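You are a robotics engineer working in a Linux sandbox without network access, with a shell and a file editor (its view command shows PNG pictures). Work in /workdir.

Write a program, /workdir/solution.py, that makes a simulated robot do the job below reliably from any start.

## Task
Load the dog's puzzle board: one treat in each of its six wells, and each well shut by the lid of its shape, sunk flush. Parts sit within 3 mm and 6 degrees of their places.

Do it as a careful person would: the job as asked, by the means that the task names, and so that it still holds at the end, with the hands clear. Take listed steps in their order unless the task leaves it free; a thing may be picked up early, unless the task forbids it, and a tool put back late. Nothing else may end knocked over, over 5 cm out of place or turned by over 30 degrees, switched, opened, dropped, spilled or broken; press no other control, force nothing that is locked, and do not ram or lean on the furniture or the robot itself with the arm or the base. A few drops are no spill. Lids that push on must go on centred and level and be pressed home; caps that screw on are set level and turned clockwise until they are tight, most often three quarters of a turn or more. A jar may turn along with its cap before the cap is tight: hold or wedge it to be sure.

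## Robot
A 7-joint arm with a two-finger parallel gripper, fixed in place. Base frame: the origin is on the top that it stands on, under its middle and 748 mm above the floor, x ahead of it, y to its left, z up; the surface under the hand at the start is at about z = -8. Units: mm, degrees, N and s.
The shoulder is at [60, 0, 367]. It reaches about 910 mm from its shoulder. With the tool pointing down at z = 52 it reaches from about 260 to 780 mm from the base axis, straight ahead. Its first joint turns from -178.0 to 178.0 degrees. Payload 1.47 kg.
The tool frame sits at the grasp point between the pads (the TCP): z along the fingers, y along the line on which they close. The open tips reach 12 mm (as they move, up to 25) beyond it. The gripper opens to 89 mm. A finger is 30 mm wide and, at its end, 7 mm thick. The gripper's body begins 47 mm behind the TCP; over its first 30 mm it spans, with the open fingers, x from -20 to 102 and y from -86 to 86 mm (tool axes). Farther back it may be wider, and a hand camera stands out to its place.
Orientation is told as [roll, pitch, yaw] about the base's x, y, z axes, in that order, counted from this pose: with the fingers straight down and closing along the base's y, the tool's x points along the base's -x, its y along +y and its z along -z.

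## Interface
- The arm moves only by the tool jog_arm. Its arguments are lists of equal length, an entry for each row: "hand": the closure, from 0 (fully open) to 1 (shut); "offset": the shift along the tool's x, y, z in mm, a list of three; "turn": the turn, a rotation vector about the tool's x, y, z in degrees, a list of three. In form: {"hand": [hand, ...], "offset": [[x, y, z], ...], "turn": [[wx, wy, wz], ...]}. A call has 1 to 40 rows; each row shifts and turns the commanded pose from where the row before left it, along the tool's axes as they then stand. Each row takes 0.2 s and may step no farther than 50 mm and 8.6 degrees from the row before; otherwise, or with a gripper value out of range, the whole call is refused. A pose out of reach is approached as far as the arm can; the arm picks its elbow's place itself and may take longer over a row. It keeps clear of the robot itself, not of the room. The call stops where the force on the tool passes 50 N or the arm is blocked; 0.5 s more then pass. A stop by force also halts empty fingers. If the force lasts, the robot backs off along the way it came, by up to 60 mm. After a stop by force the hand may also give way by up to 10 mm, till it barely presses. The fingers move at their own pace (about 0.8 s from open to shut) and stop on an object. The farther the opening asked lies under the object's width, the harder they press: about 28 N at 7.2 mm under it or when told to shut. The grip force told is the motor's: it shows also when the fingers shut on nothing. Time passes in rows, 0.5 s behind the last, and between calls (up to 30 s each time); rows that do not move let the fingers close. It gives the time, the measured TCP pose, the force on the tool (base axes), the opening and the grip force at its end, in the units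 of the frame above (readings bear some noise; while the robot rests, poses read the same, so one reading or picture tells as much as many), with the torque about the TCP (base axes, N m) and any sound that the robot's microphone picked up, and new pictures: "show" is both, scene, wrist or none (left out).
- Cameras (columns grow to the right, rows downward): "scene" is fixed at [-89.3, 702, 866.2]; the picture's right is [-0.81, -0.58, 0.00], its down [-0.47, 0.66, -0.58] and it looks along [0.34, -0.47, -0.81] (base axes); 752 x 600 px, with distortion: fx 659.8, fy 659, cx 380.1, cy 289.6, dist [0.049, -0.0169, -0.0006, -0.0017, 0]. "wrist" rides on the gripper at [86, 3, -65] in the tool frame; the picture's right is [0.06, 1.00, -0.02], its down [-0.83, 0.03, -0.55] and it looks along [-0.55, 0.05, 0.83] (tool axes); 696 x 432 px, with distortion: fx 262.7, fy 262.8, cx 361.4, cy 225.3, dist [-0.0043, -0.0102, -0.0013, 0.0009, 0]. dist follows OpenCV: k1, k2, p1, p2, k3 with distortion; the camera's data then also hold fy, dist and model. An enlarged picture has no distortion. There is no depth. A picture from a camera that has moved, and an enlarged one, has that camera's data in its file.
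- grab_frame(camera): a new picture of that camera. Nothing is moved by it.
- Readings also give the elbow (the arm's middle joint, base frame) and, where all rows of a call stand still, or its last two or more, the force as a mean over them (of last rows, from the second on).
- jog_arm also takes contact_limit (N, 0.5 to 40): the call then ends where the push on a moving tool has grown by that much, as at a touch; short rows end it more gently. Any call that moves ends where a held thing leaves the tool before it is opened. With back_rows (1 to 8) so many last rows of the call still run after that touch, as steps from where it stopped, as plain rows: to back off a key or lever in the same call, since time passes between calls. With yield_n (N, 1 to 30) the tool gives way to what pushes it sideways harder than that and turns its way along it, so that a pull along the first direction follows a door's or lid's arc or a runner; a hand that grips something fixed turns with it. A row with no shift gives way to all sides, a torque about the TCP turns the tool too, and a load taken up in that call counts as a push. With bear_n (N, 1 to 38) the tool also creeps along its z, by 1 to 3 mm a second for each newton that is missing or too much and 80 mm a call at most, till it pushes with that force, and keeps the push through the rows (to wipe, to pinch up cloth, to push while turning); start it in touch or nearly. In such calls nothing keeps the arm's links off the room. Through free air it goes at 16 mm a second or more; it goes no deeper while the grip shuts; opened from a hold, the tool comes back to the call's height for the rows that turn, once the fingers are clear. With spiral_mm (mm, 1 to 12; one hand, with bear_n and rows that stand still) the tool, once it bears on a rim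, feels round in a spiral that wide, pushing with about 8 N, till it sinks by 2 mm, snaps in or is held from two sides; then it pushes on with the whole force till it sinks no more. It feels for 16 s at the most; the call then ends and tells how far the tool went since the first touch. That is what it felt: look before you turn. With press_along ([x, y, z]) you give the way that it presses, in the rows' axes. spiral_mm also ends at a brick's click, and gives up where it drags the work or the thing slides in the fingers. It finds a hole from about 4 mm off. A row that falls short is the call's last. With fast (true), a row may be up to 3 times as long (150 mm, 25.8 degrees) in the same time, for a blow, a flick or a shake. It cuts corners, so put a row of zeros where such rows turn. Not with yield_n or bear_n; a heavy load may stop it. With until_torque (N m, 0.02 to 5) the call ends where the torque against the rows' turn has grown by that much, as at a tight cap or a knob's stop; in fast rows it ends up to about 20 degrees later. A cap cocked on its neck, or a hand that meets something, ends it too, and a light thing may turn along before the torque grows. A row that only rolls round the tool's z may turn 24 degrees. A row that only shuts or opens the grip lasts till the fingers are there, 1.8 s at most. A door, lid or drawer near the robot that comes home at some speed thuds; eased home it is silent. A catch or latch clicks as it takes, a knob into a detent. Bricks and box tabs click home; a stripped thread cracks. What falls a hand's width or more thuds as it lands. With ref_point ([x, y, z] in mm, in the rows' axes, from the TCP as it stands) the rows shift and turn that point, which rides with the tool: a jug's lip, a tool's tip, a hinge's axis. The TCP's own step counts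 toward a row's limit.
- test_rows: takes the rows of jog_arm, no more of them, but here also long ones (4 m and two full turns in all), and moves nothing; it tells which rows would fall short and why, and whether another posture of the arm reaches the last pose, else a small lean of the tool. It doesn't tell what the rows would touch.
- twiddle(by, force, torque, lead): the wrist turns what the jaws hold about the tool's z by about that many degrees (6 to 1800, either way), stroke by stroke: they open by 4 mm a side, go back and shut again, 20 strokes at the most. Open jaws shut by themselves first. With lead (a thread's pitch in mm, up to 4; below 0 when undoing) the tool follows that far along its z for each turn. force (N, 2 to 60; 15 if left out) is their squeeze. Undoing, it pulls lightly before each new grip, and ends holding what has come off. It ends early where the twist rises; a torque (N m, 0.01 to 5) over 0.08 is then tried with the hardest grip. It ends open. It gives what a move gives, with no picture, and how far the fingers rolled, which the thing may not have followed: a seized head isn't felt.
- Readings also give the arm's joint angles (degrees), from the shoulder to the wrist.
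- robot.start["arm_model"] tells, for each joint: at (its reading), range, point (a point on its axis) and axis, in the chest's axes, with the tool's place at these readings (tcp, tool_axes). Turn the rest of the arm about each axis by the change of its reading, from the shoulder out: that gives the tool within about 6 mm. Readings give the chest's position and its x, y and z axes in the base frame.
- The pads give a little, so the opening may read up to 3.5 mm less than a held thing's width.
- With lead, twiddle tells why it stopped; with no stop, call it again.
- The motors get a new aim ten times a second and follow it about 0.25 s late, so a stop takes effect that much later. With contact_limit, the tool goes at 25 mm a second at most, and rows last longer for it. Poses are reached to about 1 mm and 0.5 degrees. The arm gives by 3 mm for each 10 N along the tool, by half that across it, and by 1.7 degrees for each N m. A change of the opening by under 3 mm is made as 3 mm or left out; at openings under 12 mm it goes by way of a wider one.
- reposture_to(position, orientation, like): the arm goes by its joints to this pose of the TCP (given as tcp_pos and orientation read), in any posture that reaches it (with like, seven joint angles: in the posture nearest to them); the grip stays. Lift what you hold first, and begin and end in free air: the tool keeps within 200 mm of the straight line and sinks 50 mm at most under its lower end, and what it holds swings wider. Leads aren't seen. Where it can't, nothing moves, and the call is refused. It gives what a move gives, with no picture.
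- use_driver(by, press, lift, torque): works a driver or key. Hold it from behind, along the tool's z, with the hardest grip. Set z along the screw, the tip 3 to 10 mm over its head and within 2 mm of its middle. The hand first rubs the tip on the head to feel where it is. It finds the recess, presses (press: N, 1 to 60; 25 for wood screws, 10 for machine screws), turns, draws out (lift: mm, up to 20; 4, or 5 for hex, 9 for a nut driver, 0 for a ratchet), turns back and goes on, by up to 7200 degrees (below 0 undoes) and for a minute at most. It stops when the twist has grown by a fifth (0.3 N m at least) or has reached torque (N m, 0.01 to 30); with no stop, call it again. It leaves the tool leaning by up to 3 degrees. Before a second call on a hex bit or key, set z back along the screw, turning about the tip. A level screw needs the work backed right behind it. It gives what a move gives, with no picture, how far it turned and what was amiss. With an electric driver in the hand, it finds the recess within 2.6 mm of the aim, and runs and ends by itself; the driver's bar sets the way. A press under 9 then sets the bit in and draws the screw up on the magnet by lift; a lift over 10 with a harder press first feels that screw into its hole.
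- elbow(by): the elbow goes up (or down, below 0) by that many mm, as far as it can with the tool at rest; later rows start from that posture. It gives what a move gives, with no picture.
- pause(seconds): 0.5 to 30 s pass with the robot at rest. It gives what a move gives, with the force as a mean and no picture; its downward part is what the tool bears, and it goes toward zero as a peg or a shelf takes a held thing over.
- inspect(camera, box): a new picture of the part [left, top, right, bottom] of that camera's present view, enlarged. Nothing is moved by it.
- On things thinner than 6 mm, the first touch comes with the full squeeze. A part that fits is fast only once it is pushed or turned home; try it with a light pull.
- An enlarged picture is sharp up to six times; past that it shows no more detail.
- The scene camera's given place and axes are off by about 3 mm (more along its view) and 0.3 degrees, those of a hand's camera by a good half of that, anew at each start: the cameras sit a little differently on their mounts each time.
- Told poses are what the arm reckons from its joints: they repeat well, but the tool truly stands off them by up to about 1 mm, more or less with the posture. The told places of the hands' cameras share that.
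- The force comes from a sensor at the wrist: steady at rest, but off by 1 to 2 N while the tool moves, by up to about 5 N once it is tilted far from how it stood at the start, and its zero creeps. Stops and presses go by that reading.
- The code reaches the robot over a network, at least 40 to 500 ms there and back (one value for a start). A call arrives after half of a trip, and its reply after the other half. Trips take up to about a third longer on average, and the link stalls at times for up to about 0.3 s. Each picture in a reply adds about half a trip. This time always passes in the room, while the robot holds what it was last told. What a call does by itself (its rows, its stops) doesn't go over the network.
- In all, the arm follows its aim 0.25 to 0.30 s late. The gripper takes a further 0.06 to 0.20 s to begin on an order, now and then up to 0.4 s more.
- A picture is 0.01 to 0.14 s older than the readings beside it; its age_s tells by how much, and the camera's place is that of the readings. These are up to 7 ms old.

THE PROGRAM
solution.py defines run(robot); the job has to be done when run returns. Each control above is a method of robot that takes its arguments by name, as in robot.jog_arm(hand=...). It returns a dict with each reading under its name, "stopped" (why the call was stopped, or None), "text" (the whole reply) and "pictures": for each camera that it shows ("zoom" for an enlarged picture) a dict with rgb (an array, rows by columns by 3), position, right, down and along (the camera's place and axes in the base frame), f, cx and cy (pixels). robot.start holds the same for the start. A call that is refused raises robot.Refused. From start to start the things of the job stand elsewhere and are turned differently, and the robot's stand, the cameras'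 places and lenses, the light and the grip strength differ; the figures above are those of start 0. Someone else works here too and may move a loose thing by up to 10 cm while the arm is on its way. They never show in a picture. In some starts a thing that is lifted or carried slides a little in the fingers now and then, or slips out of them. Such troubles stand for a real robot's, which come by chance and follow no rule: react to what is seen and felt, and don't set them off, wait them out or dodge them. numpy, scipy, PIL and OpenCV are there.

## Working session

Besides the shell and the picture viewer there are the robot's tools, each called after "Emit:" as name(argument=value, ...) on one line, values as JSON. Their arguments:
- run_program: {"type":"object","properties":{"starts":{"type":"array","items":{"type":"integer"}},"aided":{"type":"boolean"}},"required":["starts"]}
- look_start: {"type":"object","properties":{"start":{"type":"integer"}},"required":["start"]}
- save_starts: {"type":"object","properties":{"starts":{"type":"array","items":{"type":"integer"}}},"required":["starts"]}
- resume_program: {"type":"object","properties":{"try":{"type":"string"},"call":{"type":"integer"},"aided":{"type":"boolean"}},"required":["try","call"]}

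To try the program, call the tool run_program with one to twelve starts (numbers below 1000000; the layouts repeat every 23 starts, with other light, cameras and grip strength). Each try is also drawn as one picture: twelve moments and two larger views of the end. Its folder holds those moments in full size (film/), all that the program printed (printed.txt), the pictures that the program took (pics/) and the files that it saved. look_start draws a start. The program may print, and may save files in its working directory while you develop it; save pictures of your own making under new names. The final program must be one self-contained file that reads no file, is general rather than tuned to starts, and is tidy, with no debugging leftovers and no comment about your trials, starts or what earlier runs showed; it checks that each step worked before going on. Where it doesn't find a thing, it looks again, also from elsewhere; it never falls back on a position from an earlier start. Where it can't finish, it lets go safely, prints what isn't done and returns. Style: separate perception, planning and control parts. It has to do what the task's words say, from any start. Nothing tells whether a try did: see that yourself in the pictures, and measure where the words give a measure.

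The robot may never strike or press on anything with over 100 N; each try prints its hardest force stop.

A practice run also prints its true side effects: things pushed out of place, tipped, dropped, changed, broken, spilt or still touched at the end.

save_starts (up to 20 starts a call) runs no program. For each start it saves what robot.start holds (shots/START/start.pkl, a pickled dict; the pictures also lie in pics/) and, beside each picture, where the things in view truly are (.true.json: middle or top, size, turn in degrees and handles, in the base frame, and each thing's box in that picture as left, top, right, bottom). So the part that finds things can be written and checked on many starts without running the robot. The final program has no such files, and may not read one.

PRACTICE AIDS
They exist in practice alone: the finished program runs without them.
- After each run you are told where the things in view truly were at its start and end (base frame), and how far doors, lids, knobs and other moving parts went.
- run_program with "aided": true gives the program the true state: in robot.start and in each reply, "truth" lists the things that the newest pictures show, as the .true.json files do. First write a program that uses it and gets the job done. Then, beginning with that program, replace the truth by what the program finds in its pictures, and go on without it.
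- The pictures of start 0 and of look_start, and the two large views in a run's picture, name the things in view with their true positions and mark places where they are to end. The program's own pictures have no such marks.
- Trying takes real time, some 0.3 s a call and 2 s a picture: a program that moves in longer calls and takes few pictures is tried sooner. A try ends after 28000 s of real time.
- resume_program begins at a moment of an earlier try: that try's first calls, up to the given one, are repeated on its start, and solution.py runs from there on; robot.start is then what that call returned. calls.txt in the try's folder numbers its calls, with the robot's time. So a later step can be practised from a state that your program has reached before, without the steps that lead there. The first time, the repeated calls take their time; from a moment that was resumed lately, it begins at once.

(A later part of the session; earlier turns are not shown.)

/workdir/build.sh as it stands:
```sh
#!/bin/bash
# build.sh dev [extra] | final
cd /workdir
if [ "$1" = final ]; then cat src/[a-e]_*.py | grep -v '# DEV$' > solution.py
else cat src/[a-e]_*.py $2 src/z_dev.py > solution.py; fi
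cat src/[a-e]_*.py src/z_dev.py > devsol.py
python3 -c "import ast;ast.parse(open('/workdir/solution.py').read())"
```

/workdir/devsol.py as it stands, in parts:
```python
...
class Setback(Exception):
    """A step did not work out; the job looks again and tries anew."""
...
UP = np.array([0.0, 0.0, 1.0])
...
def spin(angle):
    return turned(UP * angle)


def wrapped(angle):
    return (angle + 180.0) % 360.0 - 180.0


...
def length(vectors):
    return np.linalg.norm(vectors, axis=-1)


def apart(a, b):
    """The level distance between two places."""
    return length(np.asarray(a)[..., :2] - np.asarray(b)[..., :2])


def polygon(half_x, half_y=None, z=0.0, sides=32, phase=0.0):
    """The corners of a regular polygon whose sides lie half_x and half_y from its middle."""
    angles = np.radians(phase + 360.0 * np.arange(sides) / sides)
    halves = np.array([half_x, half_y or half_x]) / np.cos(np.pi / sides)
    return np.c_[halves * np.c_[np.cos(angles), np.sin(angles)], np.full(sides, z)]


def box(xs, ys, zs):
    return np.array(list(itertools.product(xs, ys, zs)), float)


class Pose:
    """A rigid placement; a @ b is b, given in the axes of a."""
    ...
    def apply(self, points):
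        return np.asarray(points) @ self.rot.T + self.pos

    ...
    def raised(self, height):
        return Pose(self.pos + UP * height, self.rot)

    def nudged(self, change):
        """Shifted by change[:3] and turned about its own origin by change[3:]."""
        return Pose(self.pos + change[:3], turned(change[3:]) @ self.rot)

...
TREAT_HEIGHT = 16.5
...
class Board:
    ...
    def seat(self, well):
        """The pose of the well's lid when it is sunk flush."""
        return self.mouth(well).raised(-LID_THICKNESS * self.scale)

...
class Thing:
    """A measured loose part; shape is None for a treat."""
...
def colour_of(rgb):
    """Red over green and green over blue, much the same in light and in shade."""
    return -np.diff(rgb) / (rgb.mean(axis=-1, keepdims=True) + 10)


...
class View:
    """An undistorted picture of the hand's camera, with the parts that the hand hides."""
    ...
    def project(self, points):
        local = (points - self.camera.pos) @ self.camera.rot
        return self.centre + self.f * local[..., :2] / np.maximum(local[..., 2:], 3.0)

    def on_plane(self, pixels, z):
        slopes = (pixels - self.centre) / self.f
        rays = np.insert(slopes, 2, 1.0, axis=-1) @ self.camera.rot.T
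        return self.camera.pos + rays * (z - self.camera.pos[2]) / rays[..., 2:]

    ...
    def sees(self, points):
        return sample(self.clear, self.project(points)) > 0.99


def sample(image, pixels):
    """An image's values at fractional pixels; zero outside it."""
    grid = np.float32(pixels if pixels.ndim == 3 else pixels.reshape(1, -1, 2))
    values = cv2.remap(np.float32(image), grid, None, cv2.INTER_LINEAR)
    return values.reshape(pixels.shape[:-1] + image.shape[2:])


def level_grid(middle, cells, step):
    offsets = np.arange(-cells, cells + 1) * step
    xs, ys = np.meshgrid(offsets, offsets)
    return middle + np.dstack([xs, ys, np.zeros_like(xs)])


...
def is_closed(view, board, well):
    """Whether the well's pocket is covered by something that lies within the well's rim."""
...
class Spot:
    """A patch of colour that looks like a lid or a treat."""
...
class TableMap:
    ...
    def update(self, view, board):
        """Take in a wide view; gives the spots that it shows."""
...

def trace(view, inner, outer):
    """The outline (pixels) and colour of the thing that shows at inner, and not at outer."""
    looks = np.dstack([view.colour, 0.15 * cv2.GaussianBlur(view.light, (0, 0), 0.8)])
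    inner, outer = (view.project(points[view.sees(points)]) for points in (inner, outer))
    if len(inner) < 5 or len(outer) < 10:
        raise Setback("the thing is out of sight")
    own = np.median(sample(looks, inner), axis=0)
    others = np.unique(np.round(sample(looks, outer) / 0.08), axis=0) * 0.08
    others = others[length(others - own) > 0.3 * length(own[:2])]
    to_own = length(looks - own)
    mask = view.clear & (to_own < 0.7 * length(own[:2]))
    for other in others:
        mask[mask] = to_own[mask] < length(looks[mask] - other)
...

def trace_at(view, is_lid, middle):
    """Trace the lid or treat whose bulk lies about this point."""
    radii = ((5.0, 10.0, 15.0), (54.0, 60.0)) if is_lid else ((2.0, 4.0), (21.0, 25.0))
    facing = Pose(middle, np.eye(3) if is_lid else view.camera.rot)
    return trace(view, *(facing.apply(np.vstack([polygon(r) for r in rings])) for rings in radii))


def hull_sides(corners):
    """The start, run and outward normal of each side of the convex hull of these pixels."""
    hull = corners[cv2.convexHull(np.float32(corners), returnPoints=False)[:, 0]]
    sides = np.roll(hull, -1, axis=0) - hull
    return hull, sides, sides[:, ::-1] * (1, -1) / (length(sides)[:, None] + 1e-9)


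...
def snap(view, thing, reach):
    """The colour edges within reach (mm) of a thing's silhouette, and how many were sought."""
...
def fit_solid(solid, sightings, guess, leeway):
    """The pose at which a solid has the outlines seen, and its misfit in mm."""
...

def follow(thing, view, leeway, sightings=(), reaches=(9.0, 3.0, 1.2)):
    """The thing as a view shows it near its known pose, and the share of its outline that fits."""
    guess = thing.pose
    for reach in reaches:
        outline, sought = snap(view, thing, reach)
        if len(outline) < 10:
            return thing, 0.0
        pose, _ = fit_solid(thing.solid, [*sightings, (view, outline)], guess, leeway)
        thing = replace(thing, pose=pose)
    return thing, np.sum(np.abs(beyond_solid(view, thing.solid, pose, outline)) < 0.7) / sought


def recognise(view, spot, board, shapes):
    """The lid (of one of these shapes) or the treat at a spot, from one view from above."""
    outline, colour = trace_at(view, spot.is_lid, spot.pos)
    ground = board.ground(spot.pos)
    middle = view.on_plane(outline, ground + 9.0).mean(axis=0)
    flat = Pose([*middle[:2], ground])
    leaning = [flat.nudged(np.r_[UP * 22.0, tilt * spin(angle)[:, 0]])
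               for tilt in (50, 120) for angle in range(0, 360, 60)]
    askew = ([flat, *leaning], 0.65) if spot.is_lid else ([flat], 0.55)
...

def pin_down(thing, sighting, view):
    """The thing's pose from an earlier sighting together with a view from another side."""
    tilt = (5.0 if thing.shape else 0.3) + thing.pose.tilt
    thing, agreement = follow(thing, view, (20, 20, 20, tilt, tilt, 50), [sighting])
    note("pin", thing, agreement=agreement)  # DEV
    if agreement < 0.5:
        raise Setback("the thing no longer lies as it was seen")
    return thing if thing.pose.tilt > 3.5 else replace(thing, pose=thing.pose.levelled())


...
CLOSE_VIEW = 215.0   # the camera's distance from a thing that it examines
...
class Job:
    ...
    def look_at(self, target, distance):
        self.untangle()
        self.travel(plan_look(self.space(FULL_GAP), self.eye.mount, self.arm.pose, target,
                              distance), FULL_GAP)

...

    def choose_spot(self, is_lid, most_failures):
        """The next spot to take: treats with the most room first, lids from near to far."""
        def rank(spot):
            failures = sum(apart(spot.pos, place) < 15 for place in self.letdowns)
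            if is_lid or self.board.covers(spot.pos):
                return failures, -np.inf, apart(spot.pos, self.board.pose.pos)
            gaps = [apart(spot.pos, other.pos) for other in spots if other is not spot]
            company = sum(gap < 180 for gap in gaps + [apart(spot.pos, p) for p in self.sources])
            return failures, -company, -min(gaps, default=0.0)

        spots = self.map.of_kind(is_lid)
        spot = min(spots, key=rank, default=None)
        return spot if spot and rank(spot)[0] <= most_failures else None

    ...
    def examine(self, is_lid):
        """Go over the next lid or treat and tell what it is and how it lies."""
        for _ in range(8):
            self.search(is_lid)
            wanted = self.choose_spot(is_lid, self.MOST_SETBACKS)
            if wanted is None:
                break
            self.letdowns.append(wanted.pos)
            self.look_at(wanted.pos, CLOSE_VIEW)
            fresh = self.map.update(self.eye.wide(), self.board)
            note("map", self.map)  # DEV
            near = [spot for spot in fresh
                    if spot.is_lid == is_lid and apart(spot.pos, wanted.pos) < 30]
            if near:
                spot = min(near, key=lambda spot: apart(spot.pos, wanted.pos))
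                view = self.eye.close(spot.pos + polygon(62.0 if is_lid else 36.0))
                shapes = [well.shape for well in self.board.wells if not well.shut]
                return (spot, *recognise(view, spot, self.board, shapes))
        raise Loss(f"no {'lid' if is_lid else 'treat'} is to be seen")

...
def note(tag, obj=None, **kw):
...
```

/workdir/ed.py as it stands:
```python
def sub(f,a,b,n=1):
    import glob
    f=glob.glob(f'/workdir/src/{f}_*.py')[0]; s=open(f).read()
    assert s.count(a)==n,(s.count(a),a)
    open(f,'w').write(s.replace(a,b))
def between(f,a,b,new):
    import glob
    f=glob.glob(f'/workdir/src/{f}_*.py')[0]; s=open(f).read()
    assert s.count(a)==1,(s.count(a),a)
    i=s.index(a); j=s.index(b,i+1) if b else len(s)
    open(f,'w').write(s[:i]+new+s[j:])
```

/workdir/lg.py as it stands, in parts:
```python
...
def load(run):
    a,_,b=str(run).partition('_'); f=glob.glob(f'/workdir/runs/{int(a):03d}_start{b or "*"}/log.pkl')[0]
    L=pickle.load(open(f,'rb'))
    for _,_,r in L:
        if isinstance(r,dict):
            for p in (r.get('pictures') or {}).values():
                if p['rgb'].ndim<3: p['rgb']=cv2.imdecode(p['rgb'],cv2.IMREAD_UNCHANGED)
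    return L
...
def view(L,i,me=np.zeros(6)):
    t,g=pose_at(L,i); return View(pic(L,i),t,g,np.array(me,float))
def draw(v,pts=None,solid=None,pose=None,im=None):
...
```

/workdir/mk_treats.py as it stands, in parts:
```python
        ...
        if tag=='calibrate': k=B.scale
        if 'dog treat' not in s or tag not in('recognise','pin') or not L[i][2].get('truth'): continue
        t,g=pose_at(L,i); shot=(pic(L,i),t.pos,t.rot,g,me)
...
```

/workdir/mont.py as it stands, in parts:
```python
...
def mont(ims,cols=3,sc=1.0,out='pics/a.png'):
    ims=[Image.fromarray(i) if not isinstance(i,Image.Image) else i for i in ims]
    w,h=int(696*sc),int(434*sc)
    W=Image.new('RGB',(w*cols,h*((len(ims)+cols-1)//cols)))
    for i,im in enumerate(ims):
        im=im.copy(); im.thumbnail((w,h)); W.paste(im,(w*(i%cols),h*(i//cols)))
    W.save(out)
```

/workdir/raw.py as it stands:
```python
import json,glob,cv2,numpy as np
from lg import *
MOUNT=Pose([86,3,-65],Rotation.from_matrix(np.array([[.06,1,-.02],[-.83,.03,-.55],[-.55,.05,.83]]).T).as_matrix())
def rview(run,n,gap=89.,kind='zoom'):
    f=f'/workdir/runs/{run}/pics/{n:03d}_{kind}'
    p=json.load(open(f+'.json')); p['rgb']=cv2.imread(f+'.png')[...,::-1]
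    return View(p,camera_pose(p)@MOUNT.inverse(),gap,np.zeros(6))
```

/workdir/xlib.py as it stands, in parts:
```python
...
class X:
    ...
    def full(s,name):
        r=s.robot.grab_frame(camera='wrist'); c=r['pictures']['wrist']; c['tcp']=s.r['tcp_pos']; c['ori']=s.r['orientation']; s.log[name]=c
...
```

View /workdir/pics/a.png

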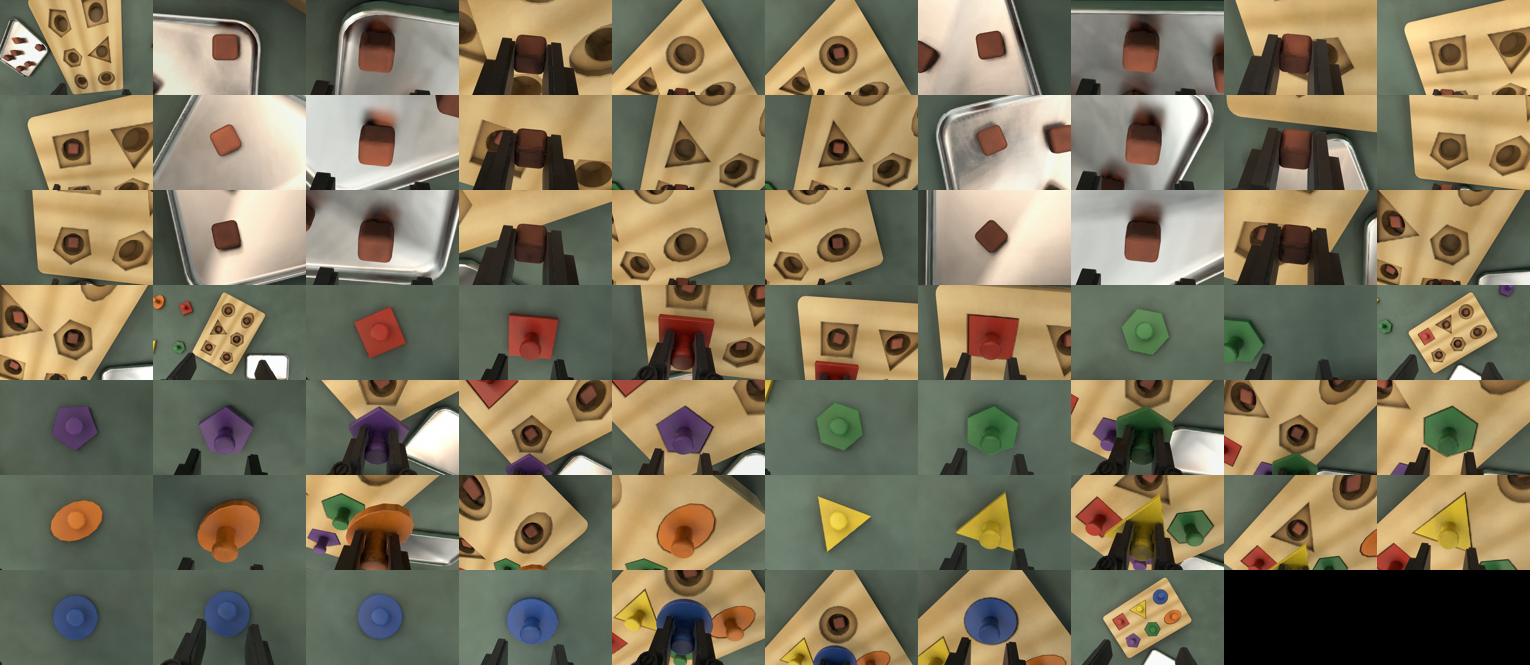

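```bash
cd /workdir && cp -r src src_bak34 && cp devsol.py oldsol.py && python3 - <<'E'
from ed import *
between('b','def trace_at(view, is_lid, middle):','def hull_sides','')
sub('b','''def trace(view, inner, outer):
    """The outline (pixels) and colour of the thing that shows at inner, and not at outer."""
    looks = np.dstack([view.colour, 0.15 * cv2.GaussianBlur(view.light, (0, 0), 0.8)])
    inner, outer = (view.project(points[view.sees(points)]) for points in (inner, outer))
''','''def trace_lid(view, middle):
    """The outline (pixels) and colour of the lid whose bulk lies about this point."""
    looks = np.dstack([view.colour, 0.15 * cv2.GaussianBlur(view.light, (0, 0), 0.8)])
    rings = [middle + np.vstack([polygon(radius) for radius in radii])
             for radii in ((5.0, 10.0, 15.0), (54.0, 60.0))]
    inner, outer = (view.project(points[view.sees(points)]) for points in rings)
''')
between('b','def recognise(view, spot, board, shapes):','def pin_down','''FLAT = (50, 50, 1, 0.3, 0.3, 200)  # the leeway of a thing that lies flat on a known ground
ASKEW = (50, 50, 30, 40, 40, 200)


def find_square(view, middle, scale):
    """Near a point, the even square that stands out best as a treat's top, and its colour.

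    A treat's mirror image in the tray has its hue, so brightness counts here as well.
    """
    places = middle + level_grid(np.zeros(3), 11, 0.9).reshape(-1, 3)
    headings = np.arange(0, 90, 6)
    across_side = box((7.2, 10.6), range(-6, 7, 3), (0.0,)).reshape(2, -1, 3) * scale
    squares = np.array([np.hstack([across_side @ spin(-heading - side)
                                   for side in range(0, 360, 90)]) for heading in headings])
    pixels = view.project(places[:, None] + squares.reshape(-1, 3))
    rgb = sample(cv2.GaussianBlur(view.rgb, (0, 0), 1.5), pixels)
    rgb = rgb.reshape(len(places), *squares.shape)
    own = np.median(rgb[:, :, :1], axis=3, keepdims=True)
    unlike = np.minimum(length(np.log((rgb + 12) / (own + 12))), 0.7).mean(axis=3)
    contrast = unlike[..., 1] - unlike[..., 0]
    place, heading = np.unravel_index(contrast.argmax(), contrast.shape)
    note("square", contrast=contrast.max())  # DEV
    return Pose(places[place], spin(headings[heading])), colour_of(own[place, heading, 0, 0])


def recognise_treat(view, spot, board):
    """How the treat at a spot lies, from one view from above."""
    height = TREAT_HEIGHT * board.scale
    middle = view.on_plane(view.project(spot.pos), board.ground(spot.pos) + height)
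    top, colour = find_square(view, middle, board.scale)
    guess = Thing(None, board.scale, top.raised(2.5 - height), colour)
    for leeway in (FLAT, ASKEW):
        treat, agreement = follow(guess, view, leeway, reaches=(2.0, 1.2))
        note("recognise", treat, agreement=agreement, misfit=0, next=0)  # DEV
        if agreement > 0.5 and length(treat.pose.pos - guess.pose.pos) < 20.0:
            return treat
    raise Setback("the spot is no treat")


def recognise_lid(view, spot, board):
    """Which of the missing lids is at a spot and how it lies, from one view from above."""
    outline, colour = trace_lid(view, spot.pos)
    ground = board.ground(spot.pos)
    flat = Pose([*view.on_plane(outline, ground + 9.0).mean(axis=0)[:2], ground])
    leaning = [flat.nudged(np.r_[UP * 22.0, tilt * spin(angle)[:, 0]])
               for tilt in (50, 120) for angle in range(0, 360, 60)]
    for rests, needed, leeway in (([flat], 0.75, FLAT), ([flat, *leaning], 0.65, ASKEW)):
        guesses = [Thing(well.shape, board.scale, rest @ Pose(rot=spin(heading)), colour)
                   for well in board.wells if not well.shut for rest in rests
                   for heading in range(0, well.shape.period, 30)]
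        fits = [fit_solid(guess.solid, [(view, outline)], guess.pose, leeway) for guess in guesses]
        best = np.argmin([misfit + abs(pose.pos[2] - guess.pose.pos[2]) / 150
                          for (pose, misfit), guess in zip(fits, guesses)])
        lid, agreement = follow(replace(guesses[best], pose=fits[best][0]), view, leeway,
                                reaches=(3.0, 1.2))
        note("recognise", lid, agreement=agreement, misfit=fits[best][1], next=min([f[1] for f, t in zip(fits, guesses) if t.shape != lid.shape], default=0))  # DEV
        if agreement > needed:
            lid.toppled = lid.pose.tilt > 95.0
            lid.sunk = any(well.shape == lid.shape and is_closed(view, board, well)
                           for well in board.wells if apart(board.seat(well).pos, spot.pos) < 20)
            return lid
    raise Setback("the spot is none of the missing lids")


def recognise(view, spot, board):
    """The thing at a spot, and the sighting that it rests on: the view and the outline in it."""
    thing = (recognise_lid if spot.is_lid else recognise_treat)(view, spot, board)
    outline, _ = snap(view, replace(thing, sunk=False), 1.2)
    # One view tells little of the height, but nothing lies under the ground.
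    thing.pose = thing.pose.raised(max(0.0, board.ground(thing.pose.pos) - thing.pose.pos[2]))
    return thing, (view, outline[::3])


''')
sub('e','''                shapes = [well.shape for well in self.board.wells if not well.shut]
                return (spot, *recognise(view, spot, self.board, shapes))
''','''                return (spot, *recognise(view, spot, self.board))
''')
E
./build.sh dev; cat > tb.py <<'E'
"""Bench of the treat close-ups: tb.py module [step]"""
import sys,pickle,importlib,time,numpy as np
M=importlib.import_module(sys.argv[1]); globals().update({k:v for k,v in vars(M).items() if not k.startswith('__')})
N=[]
M.note=lambda tag,obj=None,**kw: N.append((tag,kw))
D=pickle.load(open('treats.pkl','rb'))[::int(sys.argv[2]) if len(sys.argv)>2 else 1]; rng=np.random.default_rng(1); R=[]; t0=time.time()
mk=lambda s: View(s[0],Pose(s[1],s[2]),s[3],np.array(s[4],float))
for d in D:
    B=Board(Pose(d['B'][0],spin(d['B'][1])),d['B'][2],[]); T=d['truth']; c=np.array(T['centre']); N.clear()
    spot=Spot(False,np.r_[c[:2]+rng.normal(0,1.5,2),B.ground(c)+12]); e1=e2=np.full(4,np.nan)
    err=lambda t: np.r_[t.pose.apply(UP*TREAT_HEIGHT/2*t.scale)-c, 0 if T['tilt']==90 else wrapped(4*(t.pose.heading-T['yaw']))/4]
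    try:
        th,s=recognise(mk(d['first']),spot,B,*([[]] if sys.argv[1]=='oldsol' else [])); e1=err(th)
        if d['second']: e2=err(pin_down(th,s,mk(d['second'])))
        why=''
    except Setback as e: why=str(e)
    a1=[k['agreement'] for t,k in N if t=='recognise']; a2=[k['agreement'] for t,k in N if t=='pin']; cs=[k['contrast'] for t,k in N if t=='square']
    R.append(np.r_[e1,e2,a1[0] if a1 else np.nan,a2[0] if a2 else np.nan,cs[0] if cs else np.nan])
    if why or abs(e1[:2]).max()>2.2 or abs(e2[:3]).max()>2.2 or abs(e2[3])>5 or min(a1+a2)<.6: print(d['run'],d['i'],'tilt',T['tilt'],e1.round(1),e2.round(1),np.round(a1+a2+cs,2),why)
R=np.array(R); print('rms',np.sqrt(np.nanmean(R[:,:8]**2,0)).round(2),'pct',np.nanpercentile(R[:,8:],[0,2,10,50],axis=0).T.round(2).tolist(),round((time.time()-t0)/len(D),2),'s')
E
(python3 tb.py oldsol > /tmp/o.txt 2>&1 &); python3 tb.py devsol 2>&1 | tail -30; sleep 20; echo OLD; tail -30 /tmp/o.txt
```

```text
Traceback (most recent call last):
  File "/workdir/tb.py", line 13, in <module>
    th,s=recognise(mk(d['first']),spot,B,*([[]] if sys.argv[1]=='oldsol' else [])); e1=err(th)
                   ~~^^^^^^^^^^^^
  File "/workdir/tb.py", line 7, in <lambda>
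    mk=lambda s: View(s[0],Pose(s[1],s[2]),s[3],np.array(s[4],float))
                 ~~~~^^^^^^^^^^^^^^^^^^^^^^^^^^^^^^^^^^^^^^^^^^^^^^^^
  File "/workdir/devsol.py", line 321, in __init__
    self.light = np.log(self.rgb.mean(axis=2) + 8)
                        ~~~~~~~~~~~~~^^^^^^^^
numpy.exceptions.AxisError: axis 2 is out of bounds for array of dimension 1
OLD
Traceback (most recent call last):
  File "/workdir/tb.py", line 13, in <module>
    th,s=recognise(mk(d['first']),spot,B,*([[]] if sys.argv[1]=='oldsol' else [])); e1=err(th)
                   ~~^^^^^^^^^^^^
  File "/workdir/tb.py", line 7, in <lambda>
    mk=lambda s: View(s[0],Pose(s[1],s[2]),s[3],np.array(s[4],float))
                 ~~~~^^^^^^^^^^^^^^^^^^^^^^^^^^^^^^^^^^^^^^^^^^^^^^^^
  File "/workdir/oldsol.py", line 321, in __init__
    self.light = np.log(self.rgb.mean(axis=2) + 8)
                        ~~~~~~~~~~~~~^^^^^^^^
numpy.exceptions.AxisError: axis 2 is out of bounds for array of dimension 1
```

```bash
cd /workdir && sed -i "s/^mk=lambda s: View(s\[0\],/mk=lambda s: View(dict(s[0],rgb=cv2.imdecode(s[0]['rgb'],cv2.IMREAD_UNCHANGED)),/" tb.py; export OMP_NUM_THREADS=1 OPENBLAS_NUM_THREADS=1; python3 tb.py oldsol > /tmp/o.txt 2>&1 & python3 tb.py devsol > /tmp/n.txt 2>&1; wait; tail -32 /tmp/n.txt | tr -s ' '; echo OLD; tail -32 /tmp/o.txt | tr -s ' '; wc -l /tmp/n.txt /tmp/o.txt
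```

```text
014_32 43 tilt 0 [0.6 0.7 1. 0.5] [ 0.6 -0.2 2.2 0.6] [1. 0.97 0.63] 
014_32 61 tilt 0 [-0.4 0.2 0.1 0.1] [-0.3 0.2 2.2 -0.2] [0.92 0.88 0.62] 
014_534 95 tilt 0 [ 0.3 -0.8 -0.1 0.3] [ 0.9 -0.4 2.6 0.8] [1. 1. 0.66] 
022_49 25 tilt 0 [ 0.8 2.4 -0.6 -0.3] [ 0.1 1.2 -0.4 -0.6] [1. 0.87 0.55] 
022_49 171 tilt 90 [-0.2 0.8 1. 0. ] [-0.9 0.7 0.2 0. ] [0.75 0.57 0.57] 
022_57 132 tilt 90 [0.2 0.3 1.4 0. ] [0.2 0.7 1.5 0. ] [0.76 0.58 0.56] 
022_57 147 tilt 90 [ 0.3 -0.5 1.4 0. ] [ 0.3 -0.6 1.1 0. ] [0.76 0.56 0.57] 
026_54 90 tilt 90 [-0.3 -0.3 -2.8 0. ] [-1. 0.1 1.1 0. ] [0.76 0.52 0.5 ] 
032_70 43 tilt 0 [-0.9 -0.1 -0.1 0.5] [-0.8 0. 2.2 0.4] [1. 0.88 0.62] 
rms [0.55 0.63 1.34 0.38 0.53 0.57 0.86 0.41] pct [[0.61, 0.73, 0.95, 1.0], [0.52, 0.79, 0.85, 0.95], [0.37, 0.44, 0.48, 0.6]] 0.13 s
OLD
numpy/lib/_nanfunctions_impl.py:1617: RuntimeWarning: All-NaN slice encountered
 return fnb._ureduce(a,
014_32 43 tilt 0 [0.6 0.7 2.6 0.6] [ 0.6 -0.3 2.2 0.6] [1. 0.98] 
014_32 61 tilt 0 [-0.3 0.2 2.2 0. ] [-0.3 0.2 2.2 -0.2] [0.93 0.87] 
014_534 95 tilt 0 [ 0.3 -0.8 0.5 0.3] [ 0.9 -0.4 2.6 0.8] [1. 1.] 
016_31 245 tilt 90 [-10.6 -1.4 -1.1 0. ] [nan nan nan nan] [0.77] 
016_31 355 tilt 90 [-7.7 4. -1.1 0. ] [nan nan nan nan] [0.77] 
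016_31 412 tilt 90 [-2.9 -0.3 -1.8 0. ] [nan nan nan nan] [0.71 0.9 ] 
016_31 487 tilt 90 [ 0.3 -1.2 2.6 0. ] [nan nan nan nan] [0.32 0.78] 
016_31 523 tilt 90 [-12.6 5.6 -1.9 0. ] [nan nan nan nan] [0.73 0.75] 
022_49 25 tilt 0 [ 0.8 2.3 1.2 -0.6] [ 0.1 1.2 -0.4 -0.6] [1. 0.96] 
022_49 171 tilt 90 [-0.8 0.7 -0.9 0. ] [-0. 0.9 0.2 0. ] [0.76 0.57] 
026_54 90 tilt 90 [ 0.3 -0.7 -4.8 0. ] [ 0.5 -0.8 1.2 0. ] [0.77 0.51] 
032_70 43 tilt 0 [-0.9 -0.1 0.8 0.4] [-0.8 0. 2.3 0.4] [1. 0.88] 
rms [1.04 0.72 1.55 0.37 0.53 0.57 0.87 0.41] pct [[0.32, 0.75, 0.95, 1.0], [0.51, 0.79, 0.85, 0.96], [nan, nan, nan, nan]] 0.14 s
  10 /tmp/n.txt
  15 /tmp/o.txt
  25 total
```

```bash
cd /workdir && cat > v10.py <<'E'
from raw import *
B=Board(Pose([572,69,31],spin(149)),0.985,[])
ims=[]
for n,m in ((167,174),(302,306),(535,538),(602,604),(788,790),(862,864),(910,912),(1033,1039),(1162,1164),(1364,1366),(1417,1423),(1615,1617),(1665,1671),(1765,1768),(1796,1798)):
    v=rview('034_start14',n); w=rview('034_start14',m,28.)
    pos=v.on_plane(np.array(v.rgb.shape[1::-1])/2.,5.)
    th,s=recognise(v,Spot(False,pos),B)
    if n==167: ims+=[draw(v,s[1],th.solid,th.pose)]
    try: t2=pin_down(th,s,w); ims+=[draw(w,snap(w,t2,1.2)[0],t2.solid,t2.pose)]
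    except Setback as e: print(e); ims+=[draw(w,None,th.solid,th.pose)]
mont([cv2.resize(i,(696,432)) for i in ims],4,.55)
E
python3 v10.py | cut -c9- | tr '\n' ' ' | sed 's/square/\n/g; s/dog treat//g; s/misfit=0 next=0//g' | tr -s ' '
```

```text
 contrast=0.57 recognise [ 383.26 -100.29 -5. ] h=72.8 tilt=0.0 agreement=0.90 pin [383.94 -97.25 -5.82] h=73.8 tilt=0.0 agreement=0.93 
 contrast=0.58 recognise [ 383.34 -100.4 -5.27] h=73.1 tilt=0.0 agreement=0.96 pin [383.87 -99.14 -7.43] h=73.3 tilt=0.0 agreement=0.86 
 contrast=0.57 recognise [ 383.23 -100.29 -4.9 ] h=73.0 tilt=0.0 agreement=0.91 pin [383.33 -99.81 3.99] h=70.5 tilt=0.0 agreement=0.57 
 contrast=0.58 recognise [ 383.42 -100.33 -5.47] h=73.2 tilt=0.0 agreement=0.92 pin [382.6 -99.24 6.44] h=75.3 tilt=0.1 agreement=0.66 
 contrast=0.58 recognise [ 383.21 -100.34 -5.35] h=73.2 tilt=0.0 agreement=0.89 pin [ 383.15 -100.29 -7.56] h=73.9 tilt=0.0 agreement=0.78 
 contrast=0.57 recognise [ 383.18 -100.55 -5.07] h=73.0 tilt=0.0 agreement=0.93 pin [383.54 -99.75 -7.08] h=73.0 tilt=0.1 agreement=0.86 
 contrast=0.57 recognise [ 383.26 -100.29 -5.53] h=73.2 tilt=0.0 agreement=0.95 pin [ 382.81 -100.11 -2.72] h=78.5 tilt=0.0 agreement=0.70 
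 contrast=0.59 recognise [ 383.26 -100.37 -5.1 ] h=73.1 tilt=0.0 agreement=0.95 pin [385.45 -97.97 -10.25] h=73.7 tilt=0.1 agreement=1.00 
 contrast=0.58 recognise [ 383.9 -100.82 -4.91] h=72.9 tilt=0.0 agreement=0.92 pin [ 383.45 -100.63 -3.11] h=73.5 tilt=0.0 agreement=0.79 
 contrast=0.58 recognise [ 384.01 -100.79 -4.89] h=73.2 tilt=0.0 agreement=0.91 pin [ 385.65 -101.3 -9.27] h=72.8 tilt=0.0 agreement=0.83 
 contrast=0.57 recognise [ 383.69 -100.71 -5.51] h=73.2 tilt=0.0 agreement=0.92 pin [384.51 -97.28 -6.55] h=73.7 tilt=0.0 agreement=0.86 
 contrast=0.58 recognise [ 383.87 -100.78 -4.86] h=73.2 tilt=0.0 agreement=0.90 pin [ 383.46 -100.55 -1.57] h=72.5 tilt=0.1 agreement=0.91 
 contrast=0.57 recognise [ 383.72 -100.69 -5.03] h=73.3 tilt=0.0 agreement=0.90 pin [384.57 -98.54 -6.59] h=73.6 tilt=0.0 agreement=0.88 
 contrast=0.58 recognise [ 384.16 -100.56 -5.1 ] h=73.2 tilt=0.0 agreement=0.89 pin [ 385.52 -101.06 -9.87] h=73.0 tilt=0.0 agreement=0.80 
 contrast=0.59 recognise [ 383.93 -100.64 -4.71] h=73.1 tilt=0.0 agreement=0.91 pin [ 385.57 -101.19 -9.41] h=72.9 tilt=0.0 agreement=0.81 
```

View /workdir/pics/a.png

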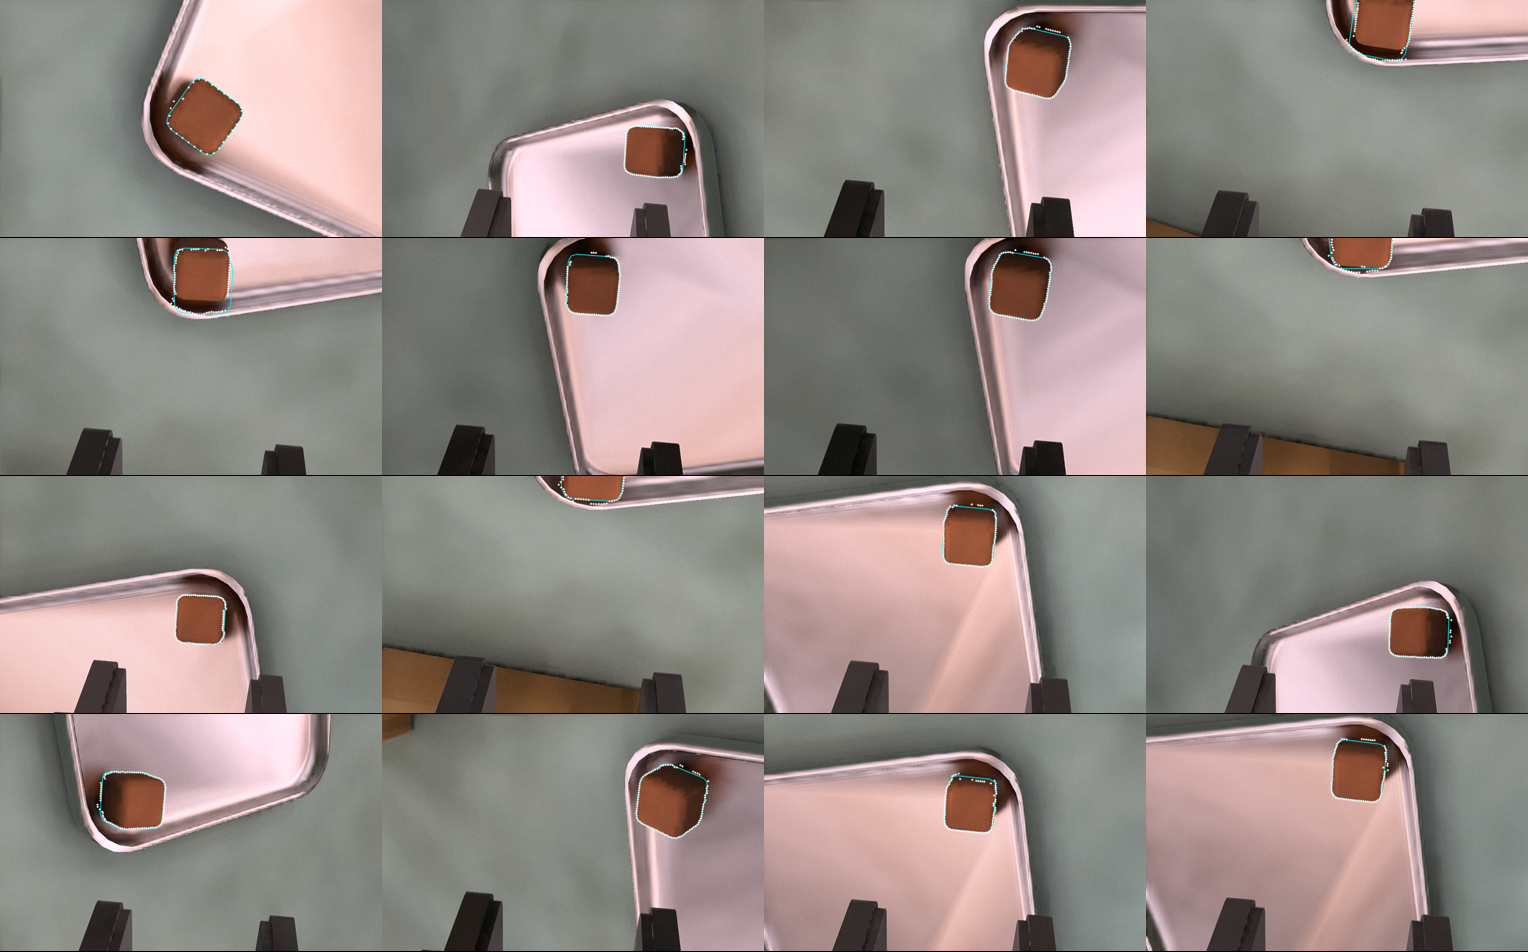

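```bash
cd /workdir && python3 - <<'E'
from ed import *
sub('b','''def follow(thing, view, leeway, sightings=(), reaches=(9.0, 3.0, 1.2)):''','''def follow(thing, view, leeway, reaches, sightings=()):''')
sub('b','''    thing, agreement = follow(thing, view, (20, 20, 20, tilt, tilt, 50), [sighting])
''','''    fits = [follow(thing, view, (20, 20, 20, tilt, tilt, 50), reaches, [sighting])
            for reaches in ((2.5, 1.2), (9.0, 3.0, 1.2))]
    thing, agreement = fits[np.argmax([agreement - length(fit.pose.pos - thing.pose.pos) / 50
                                       for fit, agreement in fits])]
''')
sub('b','''    if agreement < 0.5:
        raise Setback("the thing no longer lies''','''    if agreement < (0.5 if thing.shape else 0.42):
        raise Setback("the thing no longer lies''')
sub('e','''    def choose_spot(self, is_lid, most_failures):''','''    def failures_at(self, spot):
        return sum(apart(spot.pos, place) < 15 for place in self.letdowns)

    def choose_spot(self, is_lid, most_failures):''')
sub('e','''            failures = sum(apart(spot.pos, place) < 15 for place in self.letdowns)
''','''            failures = self.failures_at(spot)
''')
sub('e','''            self.letdowns.append(wanted.pos)
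            self.look_at(wanted.pos, CLOSE_VIEW)
''','''            # After each failure the spot is seen from another side.
            failures = self.failures_at(wanted)
            aside = spin(137.0 * failures)[:, 0] * 20.0 * (failures % 4)
            self.letdowns.append(wanted.pos)
            self.look_at(wanted.pos + aside, CLOSE_VIEW)
''')
E
./build.sh dev; python3 v10.py | grep -v "square\|recog" | cut -c22-; OMP_NUM_THREADS=1 python3 tb.py devsol | tr -s ' '
```

```text
 [383.94 -97.25  -5.82] h=73.8 tilt=0.0 agreement=0.93
 [383.87 -99.14  -7.43] h=73.3 tilt=0.0 agreement=0.86
 [ 383.03 -100.11   -3.12] h=72.8 tilt=0.1 agreement=0.97
 [ 382.62 -100.03   -2.23] h=74.6 tilt=0.1 agreement=0.74
 [ 383.15 -100.3    -7.58] h=74.0 tilt=0.0 agreement=0.80
 [383.54 -99.75  -7.08] h=73.0 tilt=0.1 agreement=0.86
 [ 382.67 -100.1    -3.39] h=75.6 tilt=0.0 agreement=0.76
 [385.46 -97.98 -10.09] h=74.0 tilt=0.1 agreement=1.00
 [ 383.45 -100.63   -3.11] h=73.5 tilt=0.0 agreement=0.79
 [ 385.65 -101.3    -9.27] h=72.8 tilt=0.0 agreement=0.83
 [384.51 -97.28  -6.55] h=73.7 tilt=0.0 agreement=0.86
 [ 383.46 -100.55   -1.57] h=72.5 tilt=0.1 agreement=0.91
 [384.58 -98.55  -6.58] h=73.7 tilt=0.0 agreement=0.88
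 [ 385.52 -101.06   -9.87] h=73.0 tilt=0.0 agreement=0.80
 [ 385.57 -101.19   -9.41] h=72.9 tilt=0.0 agreement=0.81
014_32 43 tilt 0 [0.6 0.7 1. 0.5] [ 0.6 -0.2 2.2 0.6] [1. 0.97 0.63] 
014_32 61 tilt 0 [-0.4 0.2 0.1 0.1] [-0.3 0.2 2.2 -0.2] [0.92 0.88 0.62] 
014_534 95 tilt 0 [ 0.3 -0.8 -0.1 0.3] [ 0.9 -0.4 2.6 1. ] [1. 1. 0.66] 
022_49 25 tilt 0 [ 0.8 2.4 -0.6 -0.3] [ 0.1 1.2 -0.4 -0.6] [1. 0.87 0.55] 
022_49 171 tilt 90 [-0.2 0.8 1. 0. ] [-0. 0.9 0.2 0. ] [0.75 0.58 0.57] 
022_57 132 tilt 90 [0.2 0.3 1.4 0. ] [0.2 0.2 1.5 0. ] [0.76 0.58 0.56] 
022_57 147 tilt 90 [ 0.3 -0.5 1.4 0. ] [ 0.3 -0.6 1.1 0. ] [0.76 0.56 0.57] 
026_54 90 tilt 90 [-0.3 -0.3 -2.8 0. ] [-1. 0.1 1.1 0. ] [0.76 0.52 0.5 ] 
032_70 43 tilt 0 [-0.9 -0.1 -0.1 0.5] [-0.8 0. 2.2 0.5] [1. 0.88 0.62] 
rms [0.55 0.63 1.34 0.38 0.53 0.57 0.86 0.41] pct [[0.61, 0.73, 0.95, 1.0], [0.52, 0.79, 0.85, 0.95], [0.37, 0.44, 0.48, 0.6]] 0.12 s
```

Emit:
run_program(starts=[14,37,60,36], aided=true)

```text
start 14: the simulator could not run this start; take another

start 37: the simulator could not run this start; take another

start 60: the simulator could not run this start; take another

start 36: the simulator could not run this start; take another
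```

```bash
cd /workdir && python3 brief.py 35 | cut -c1-190 | head -50; grep -h -A2 "pin dog treat \[ *38[0-9]" runs/035_*/notes.txt | cut -c1-170; grep -c "early touch" runs/03[25]_*/notes.txt | tr '\n' ' '
```

```text
runs/032_start465/notes.txt:0 runs/032_start54/notes.txt:0 runs/032_start70/notes.txt:0 runs/032_start72/notes.txt:0 runs/032_start76/notes.txt:3 runs/032_start78/notes.txt:1 runs/032_start787/notes.txt:0 runs/032_start80/notes.txt:1 grep: runs/035_*/notes.txt: No such file or directory
```

```bash
cd /workdir; ls runs | tail -3; df -h /workdir /tmp | cat; du -sh runs; python3 -c "import solution; print('imports ok')"
```

```text
034_start13
034_start14
034_start15
Filesystem      Size  Used Avail Use% Mounted on
/dev/vda        252G   12G   70G  14% /
/dev/vda        252G   12G   70G  14% /
8.6G	runs
imports ok
```

Emit:
run_program(starts=[83], aided=true)

```text
start 83: the program ran to its end; ended at 551 s after 293 calls; force stops 0; side effects: none; picture: runs/036_start83/film.png
truly, at the start (base frame, mm): dog puzzle board middle [572.0, 69.0, 12.0], turned 149.0 degrees; dog treat middle [304.0, -133.0, 6.0], turned -67.0 degrees; round lid middle [626.0, 335.0, 10.0], turned -165.0 degrees; dog treat middle [324.0, -162.0, 6.0], turned 17.0 degrees; triangular lid middle [392.0, 289.0, 10.0], turned 120.0 degrees; dog treat middle [294.0, -205.0, 6.0], turned 129.0 degrees; square lid middle [444.0, 375.0, 10.0], turned -89.0 degrees; dog treat middle [384.0, -99.0, 6.0], turned 163.0 degrees; oval lid middle [686.0, 212.0, 10.0], turned 150.0 degrees; dog treat middle [368.0, -150.0, 6.0], turned -170.0 degrees; hexagonal lid middle [540.0, 288.0, 10.0], turned 62.0 degrees; dog treat middle [372.0, -216.0, 6.0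], turned -145.0 degrees; pentagonal lid middle [820.0, 251.0, 10.0], turned -138.0 degrees; treat tray middle [336.0, -172.0, 0.0], turned -94.0 degrees
truly, at the end (base frame, mm): dog puzzle board middle [572.0, 69.0, 12.0], turned 149.0 degrees; round lid middle [675.0, 61.0, 38.0], turned -163.0 degrees; triangular lid middle [593.0, 118.0, 38.0], turned 29.0 degrees; square lid middle [519.0, 157.0, 39.0], turned -122.0 degrees; oval lid middle [627.0, -17.0, 39.0], turned 149.0 degrees; hexagonal lid middle [549.0, 30.0, 38.0], turned 28.0 degrees; pentagonal lid middle [472.0, 76.0, 39.0], turned -139.0 degrees; treat tray middle [336.0, -172.0, 0.0], turned -94.0 degrees
Setback: the thing no longer lies as it was seen.
Done: each of the six wells holds a treat and is shut by its lid.
cpu 33s
```

Emit:
run_program(starts=[14,37,36], aided=true)

```text
start 14: the program ran to its end; ended at 563 s after 300 calls; force stops 0; side effects: none; picture: runs/037_start14/film.png
truly, at the start (base frame, mm): dog puzzle board middle [572.0, 69.0, 12.0], turned 149.0 degrees; dog treat middle [304.0, -133.0, 6.0], turned -67.0 degrees; round lid middle [626.0, 335.0, 10.0], turned -165.0 degrees; dog treat middle [324.0, -162.0, 6.0], turned 17.0 degrees; triangular lid middle [392.0, 289.0, 10.0], turned 120.0 degrees; dog treat middle [294.0, -205.0, 6.0], turned 129.0 degrees; square lid middle [444.0, 375.0, 10.0], turned -89.0 degrees; dog treat middle [384.0, -99.0, 6.0], turned 163.0 degrees; oval lid middle [686.0, 212.0, 10.0], turned 150.0 degrees; dog treat middle [368.0, -150.0, 6.0], turned -170.0 degrees; hexagonal lid middle [540.0, 288.0, 10.0], turned 62.0 degrees; dog treat middle [372.0, -216.0, 6.0], turned -145.0 degrees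; pentagonal lid middle [820.0, 251.0, 10.0], turned -138.0 degrees
truly, at the end (base frame, mm): dog puzzle board middle [572.0, 69.0, 12.0], turned 149.0 degrees; round lid middle [675.0, 61.0, 38.0], turned -164.0 degrees; triangular lid middle [591.0, 117.0, 38.0], turned 29.0 degrees; square lid middle [519.0, 156.0, 39.0], turned -121.0 degrees; oval lid middle [627.0, -18.0, 39.0], turned 149.0 degrees; hexagonal lid middle [549.0, 31.0, 38.0], turned 28.0 degrees; pentagonal lid middle [472.0, 77.0, 39.0], turned -139.0 degrees; treat tray middle [336.0, -172.0, 0.0], turned -94.0 degrees
Setback: the spot is no treat.
Setback: the fingers are empty.
Done: each of the six wells holds a treat and is shut by its lid.
cpu 37s

start 37: the program ran to its end; ended at 548 s after 285 calls; force stops 0; side effects: none; picture: runs/037_start37/film.png
truly, at the start (base frame, mm): dog puzzle board middle [572.0, 69.0, 12.0], turned 149.0 degrees; dog treat middle [304.0, -133.0, 6.0], turned -67.0 degrees; round lid middle [626.0, 335.0, 10.0], turned -165.0 degrees; dog treat middle [324.0, -162.0, 6.0], turned 17.0 degrees; triangular lid middle [392.0, 289.0, 10.0], turned 120.0 degrees; dog treat middle [294.0, -205.0, 6.0], turned 129.0 degrees; square lid middle [444.0, 375.0, 10.0], turned -89.0 degrees; dog treat middle [384.0, -99.0, 6.0], turned 163.0 degrees; oval lid middle [686.0, 212.0, 10.0], turned 150.0 degrees; dog treat middle [368.0, -150.0, 6.0], turned -170.0 degrees; hexagonal lid middle [540.0, 288.0, 10.0], turned 62.0 degrees; dog treat middle [372.0, -216.0, 6.0], turned -145.0 degrees; pentagonal lid middle [820.0, 251.0, 10.0], turned -138.0 degrees; treat tray middle [336.0, -172.0, 0.0], turned -94.0 degrees
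truly, at the end (base frame, mm): dog puzzle board middle [572.0, 69.0, 12.0], turned 149.0 degrees; round lid middle [675.0, 60.0, 38.0], turned -164.0 degrees; triangular lid middle [593.0, 117.0, 38.0], turned 28.0 degrees; square lid middle [519.0, 157.0, 39.0], turned -122.0 degrees; oval lid middle [627.0, -18.0, 39.0], turned 149.0 degrees; hexagonal lid middle [549.0, 30.0, 38.0], turned 28.0 degrees; pentagonal lid middle [472.0, 76.0, 39.0], turned -139.0 degrees; treat tray middle [336.0, -172.0, 0.0], turned -94.0 degrees
Done: each of the six wells holds a treat and is shut by its lid.
cpu 35s

start 36: the program ran to its end; ended at 592 s after 286 calls; force stops 0; side effects: none; picture: runs/037_start36/film.png
truly, at the start (base frame, mm): dog puzzle board middle [506.0, -24.0, 19.0], turned 120.0 degrees; dog treat middle [323.0, -198.0, 12.0], turned 153.0 degrees; round lid middle [515.0, 267.0, 17.0], turned 47.0 degrees; dog treat middle [291.0, -226.0, 12.0], turned 49.0 degrees; triangular lid middle [892.0, 108.0, 17.0], turned -138.0 degrees; dog treat middle [244.0, -214.0, 12.0], turned -43.0 degrees; square lid middle [694.0, 272.0, 17.0], turned -36.0 degrees; dog treat middle [362.0, -251.0, 12.0], turned -176.0 degrees; oval lid middle [646.0, 71.0, 17.0], turned 59.0 degrees; dog treat middle [320.0, -250.0, 12.0], turned -42.0 degrees; hexagonal lid middle [834.0, 21.0, 17.0], turned 149.0 degrees; dog treat middle [261.0, -271.0, 12.0], turned 85.0 degrees; pentagonal lid middle [615.0, 357.0, 17.0], turned 64.0 degrees
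truly, at the end (base frame, mm): dog puzzle board middle [506.0, -24.0, 19.0], turned 120.0 degrees; round lid middle [598.0, -85.0, 47.0], turned 34.0 degrees; triangular lid middle [559.0, -6.0, 47.0], turned -120.0 degrees; square lid middle [501.0, 86.0, 47.0], turned -61.0 degrees; oval lid middle [513.0, -133.0, 47.0], turned 119.0 degrees; hexagonal lid middle [464.0, -47.0, 47.0], turned 59.0 degrees; pentagonal lid middle [413.0, 40.0, 47.0], turned 48.0 degrees; treat tray middle [301.0, -235.0, 5.0], turned -154.0 degrees
Done: each of the six wells holds a treat and is shut by its lid.
cpu 30s
```

```bash
cd /workdir && (python3 brief.py 36; python3 brief.py 37) | cut -c1-190 | head -50; grep -h -A1 "pin dog treat \[ *38[0-9]" runs/03[67]_*/notes.txt | cut -c1-170
```

```text
== runs/036_start83/notes.txt
[26 t=64] square contrast=0.65
[44 t=94] square contrast=0.61
[62 t=125] square contrast=0.62
[79 t=156] square contrast=0.62
[95 t=187] wound up joints=[-147.8, 19.0, 86.7, 164.1, 31.6, 28.4, -135.6]
[98 t=199] unwound joints=[-26.9, 1.7, -29.0, 160.7, 57.5, 42.7, -153.9]
[100 t=199] square contrast=0.56
[118 t=231] square contrast=0.62
[185 t=348] pin round [624.65 334.71 -6.49] h=-2.3 tilt=0.0 ERR [39.65 68.71 -0.27] -4.3 truetilt 0 agreement=0.00
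Setback: the thing no longer lies as it was seen.
[230 t=431] lowered err=[0.26 0.31 1.34] force=8.00 lean=0.52
== runs/037_start14/notes.txt
[26 t=67] square contrast=0.64
[45 t=100] square contrast=0.57
[63 t=129] square contrast=0.61
[80 t=160] square contrast=0.24
[80 t=160] recognise dog treat [392.15 -91.99 -3.59] h=37.1 tilt=0.0 ERR [24.15 58.01 -1.64] 27.1 truetilt 0 agreement=0.25 misfit=0 next=0
[80 t=160] recognise dog treat [391.6 -98.88 23.03] h=25.7 tilt=48.6 ERR [22.43 56.96 22.29] 15.7 truetilt 0 agreement=0.35 misfit=0 next=0
Setback: the spot is no treat.
[87 t=168] square contrast=0.60
[106 t=201] square contrast=0.55
[123 t=233] square contrast=0.61
[221 t=414] lowered err=[-0.39 0.07 1.53] force=8.00 lean=0.68
[222 t=415] lowered err=[-0.59 0.27 0.33] force=10.00 lean=0.68
[269 t=508] hold excess=-10.50
Setback: the fingers are empty.
== runs/037_start36/notes.txt
[22 t=54] square contrast=0.61
[39 t=87] square contrast=0.63
[56 t=121] square contrast=0.65
[74 t=155] square contrast=0.64
[91 t=185] square contrast=0.62
[108 t=217] square contrast=0.65
[137 t=274] held oval [ 474.7 -150.7 78.04] h=117.1 tilt=3.2 ERR [-0.76 -0.49 -0.72] 0.1 truetilt 3 agreement=1.00 change=[ 0.11 -0.13 0.66 2.87 -0.36 1.88]
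[207 t=426] lowered err=[ 0.51 -0.18 5.03] force=8.00 lean=0.96
[208 t=428] lowered err=[ 0.21 -0.28 4.63] force=10.00 lean=0.96
[209 t=431] lowered err=[-0.49 -0.58 3.63] force=20.00 lean=0.96
[210 t=435] lowered err=[-0.49 -0.68 3.23] force=35.00 lean=0.96
[213 t=438] held square [463.97 77.17 77.93] h=29.6 tilt=2.5 ERR [-0.77 0.11 -0.82] -0.4 truetilt 3 agreement=1.00 change=[ 0.3 0.05 -0.69 0.25 3.46 -0.09]
[220 t=452] lowered err=[-0.41 -0.09 1.36] force=8.00 lean=2.63
== runs/037_start37/notes.txt
[29 t=75] square contrast=0.59
[47 t=106] square contrast=0.58
[64 t=137] square contrast=0.64
[82 t=167] square contrast=0.60
[98 t=198] wound up joints=[-141.3, 11.7, 83.3, 162.7, 44.0, 32.8, -144.2]
[101 t=208] unwound joints=[-28.0, 2.2, -28.2, 160.7, 58.4, 42.8, -155.1]
[103 t=208] square contrast=0.59
[121 t=242] square contrast=0.62
[46 t=99] pin dog treat [382.87 -98.79  -1.26] h=72.9 tilt=0.0 ERR [-1.13  0.21  0.71] -0.1 truetilt 0 agreement=0.91
[48 t=104] early touch err=[0.94 0.18 2.17]
--
[47 t=104] pin dog treat [384.19 -98.13  -2.83] h=73.8 tilt=0.0 ERR [ 0.19  0.87 -0.89] 0.8 truetilt 0 agreement=0.82
[49 t=108] early touch err=[ 0.11 -1.27  2.5 ]
--
[31 t=80] pin dog treat [383.4  -99.5   -1.47] h=73.6 tilt=0.0 ERR [-0.6  -0.5   0.48] 0.6 truetilt 0 agreement=0.91
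[33 t=85] early touch err=[ 0.2  -0.43  2.41]
```

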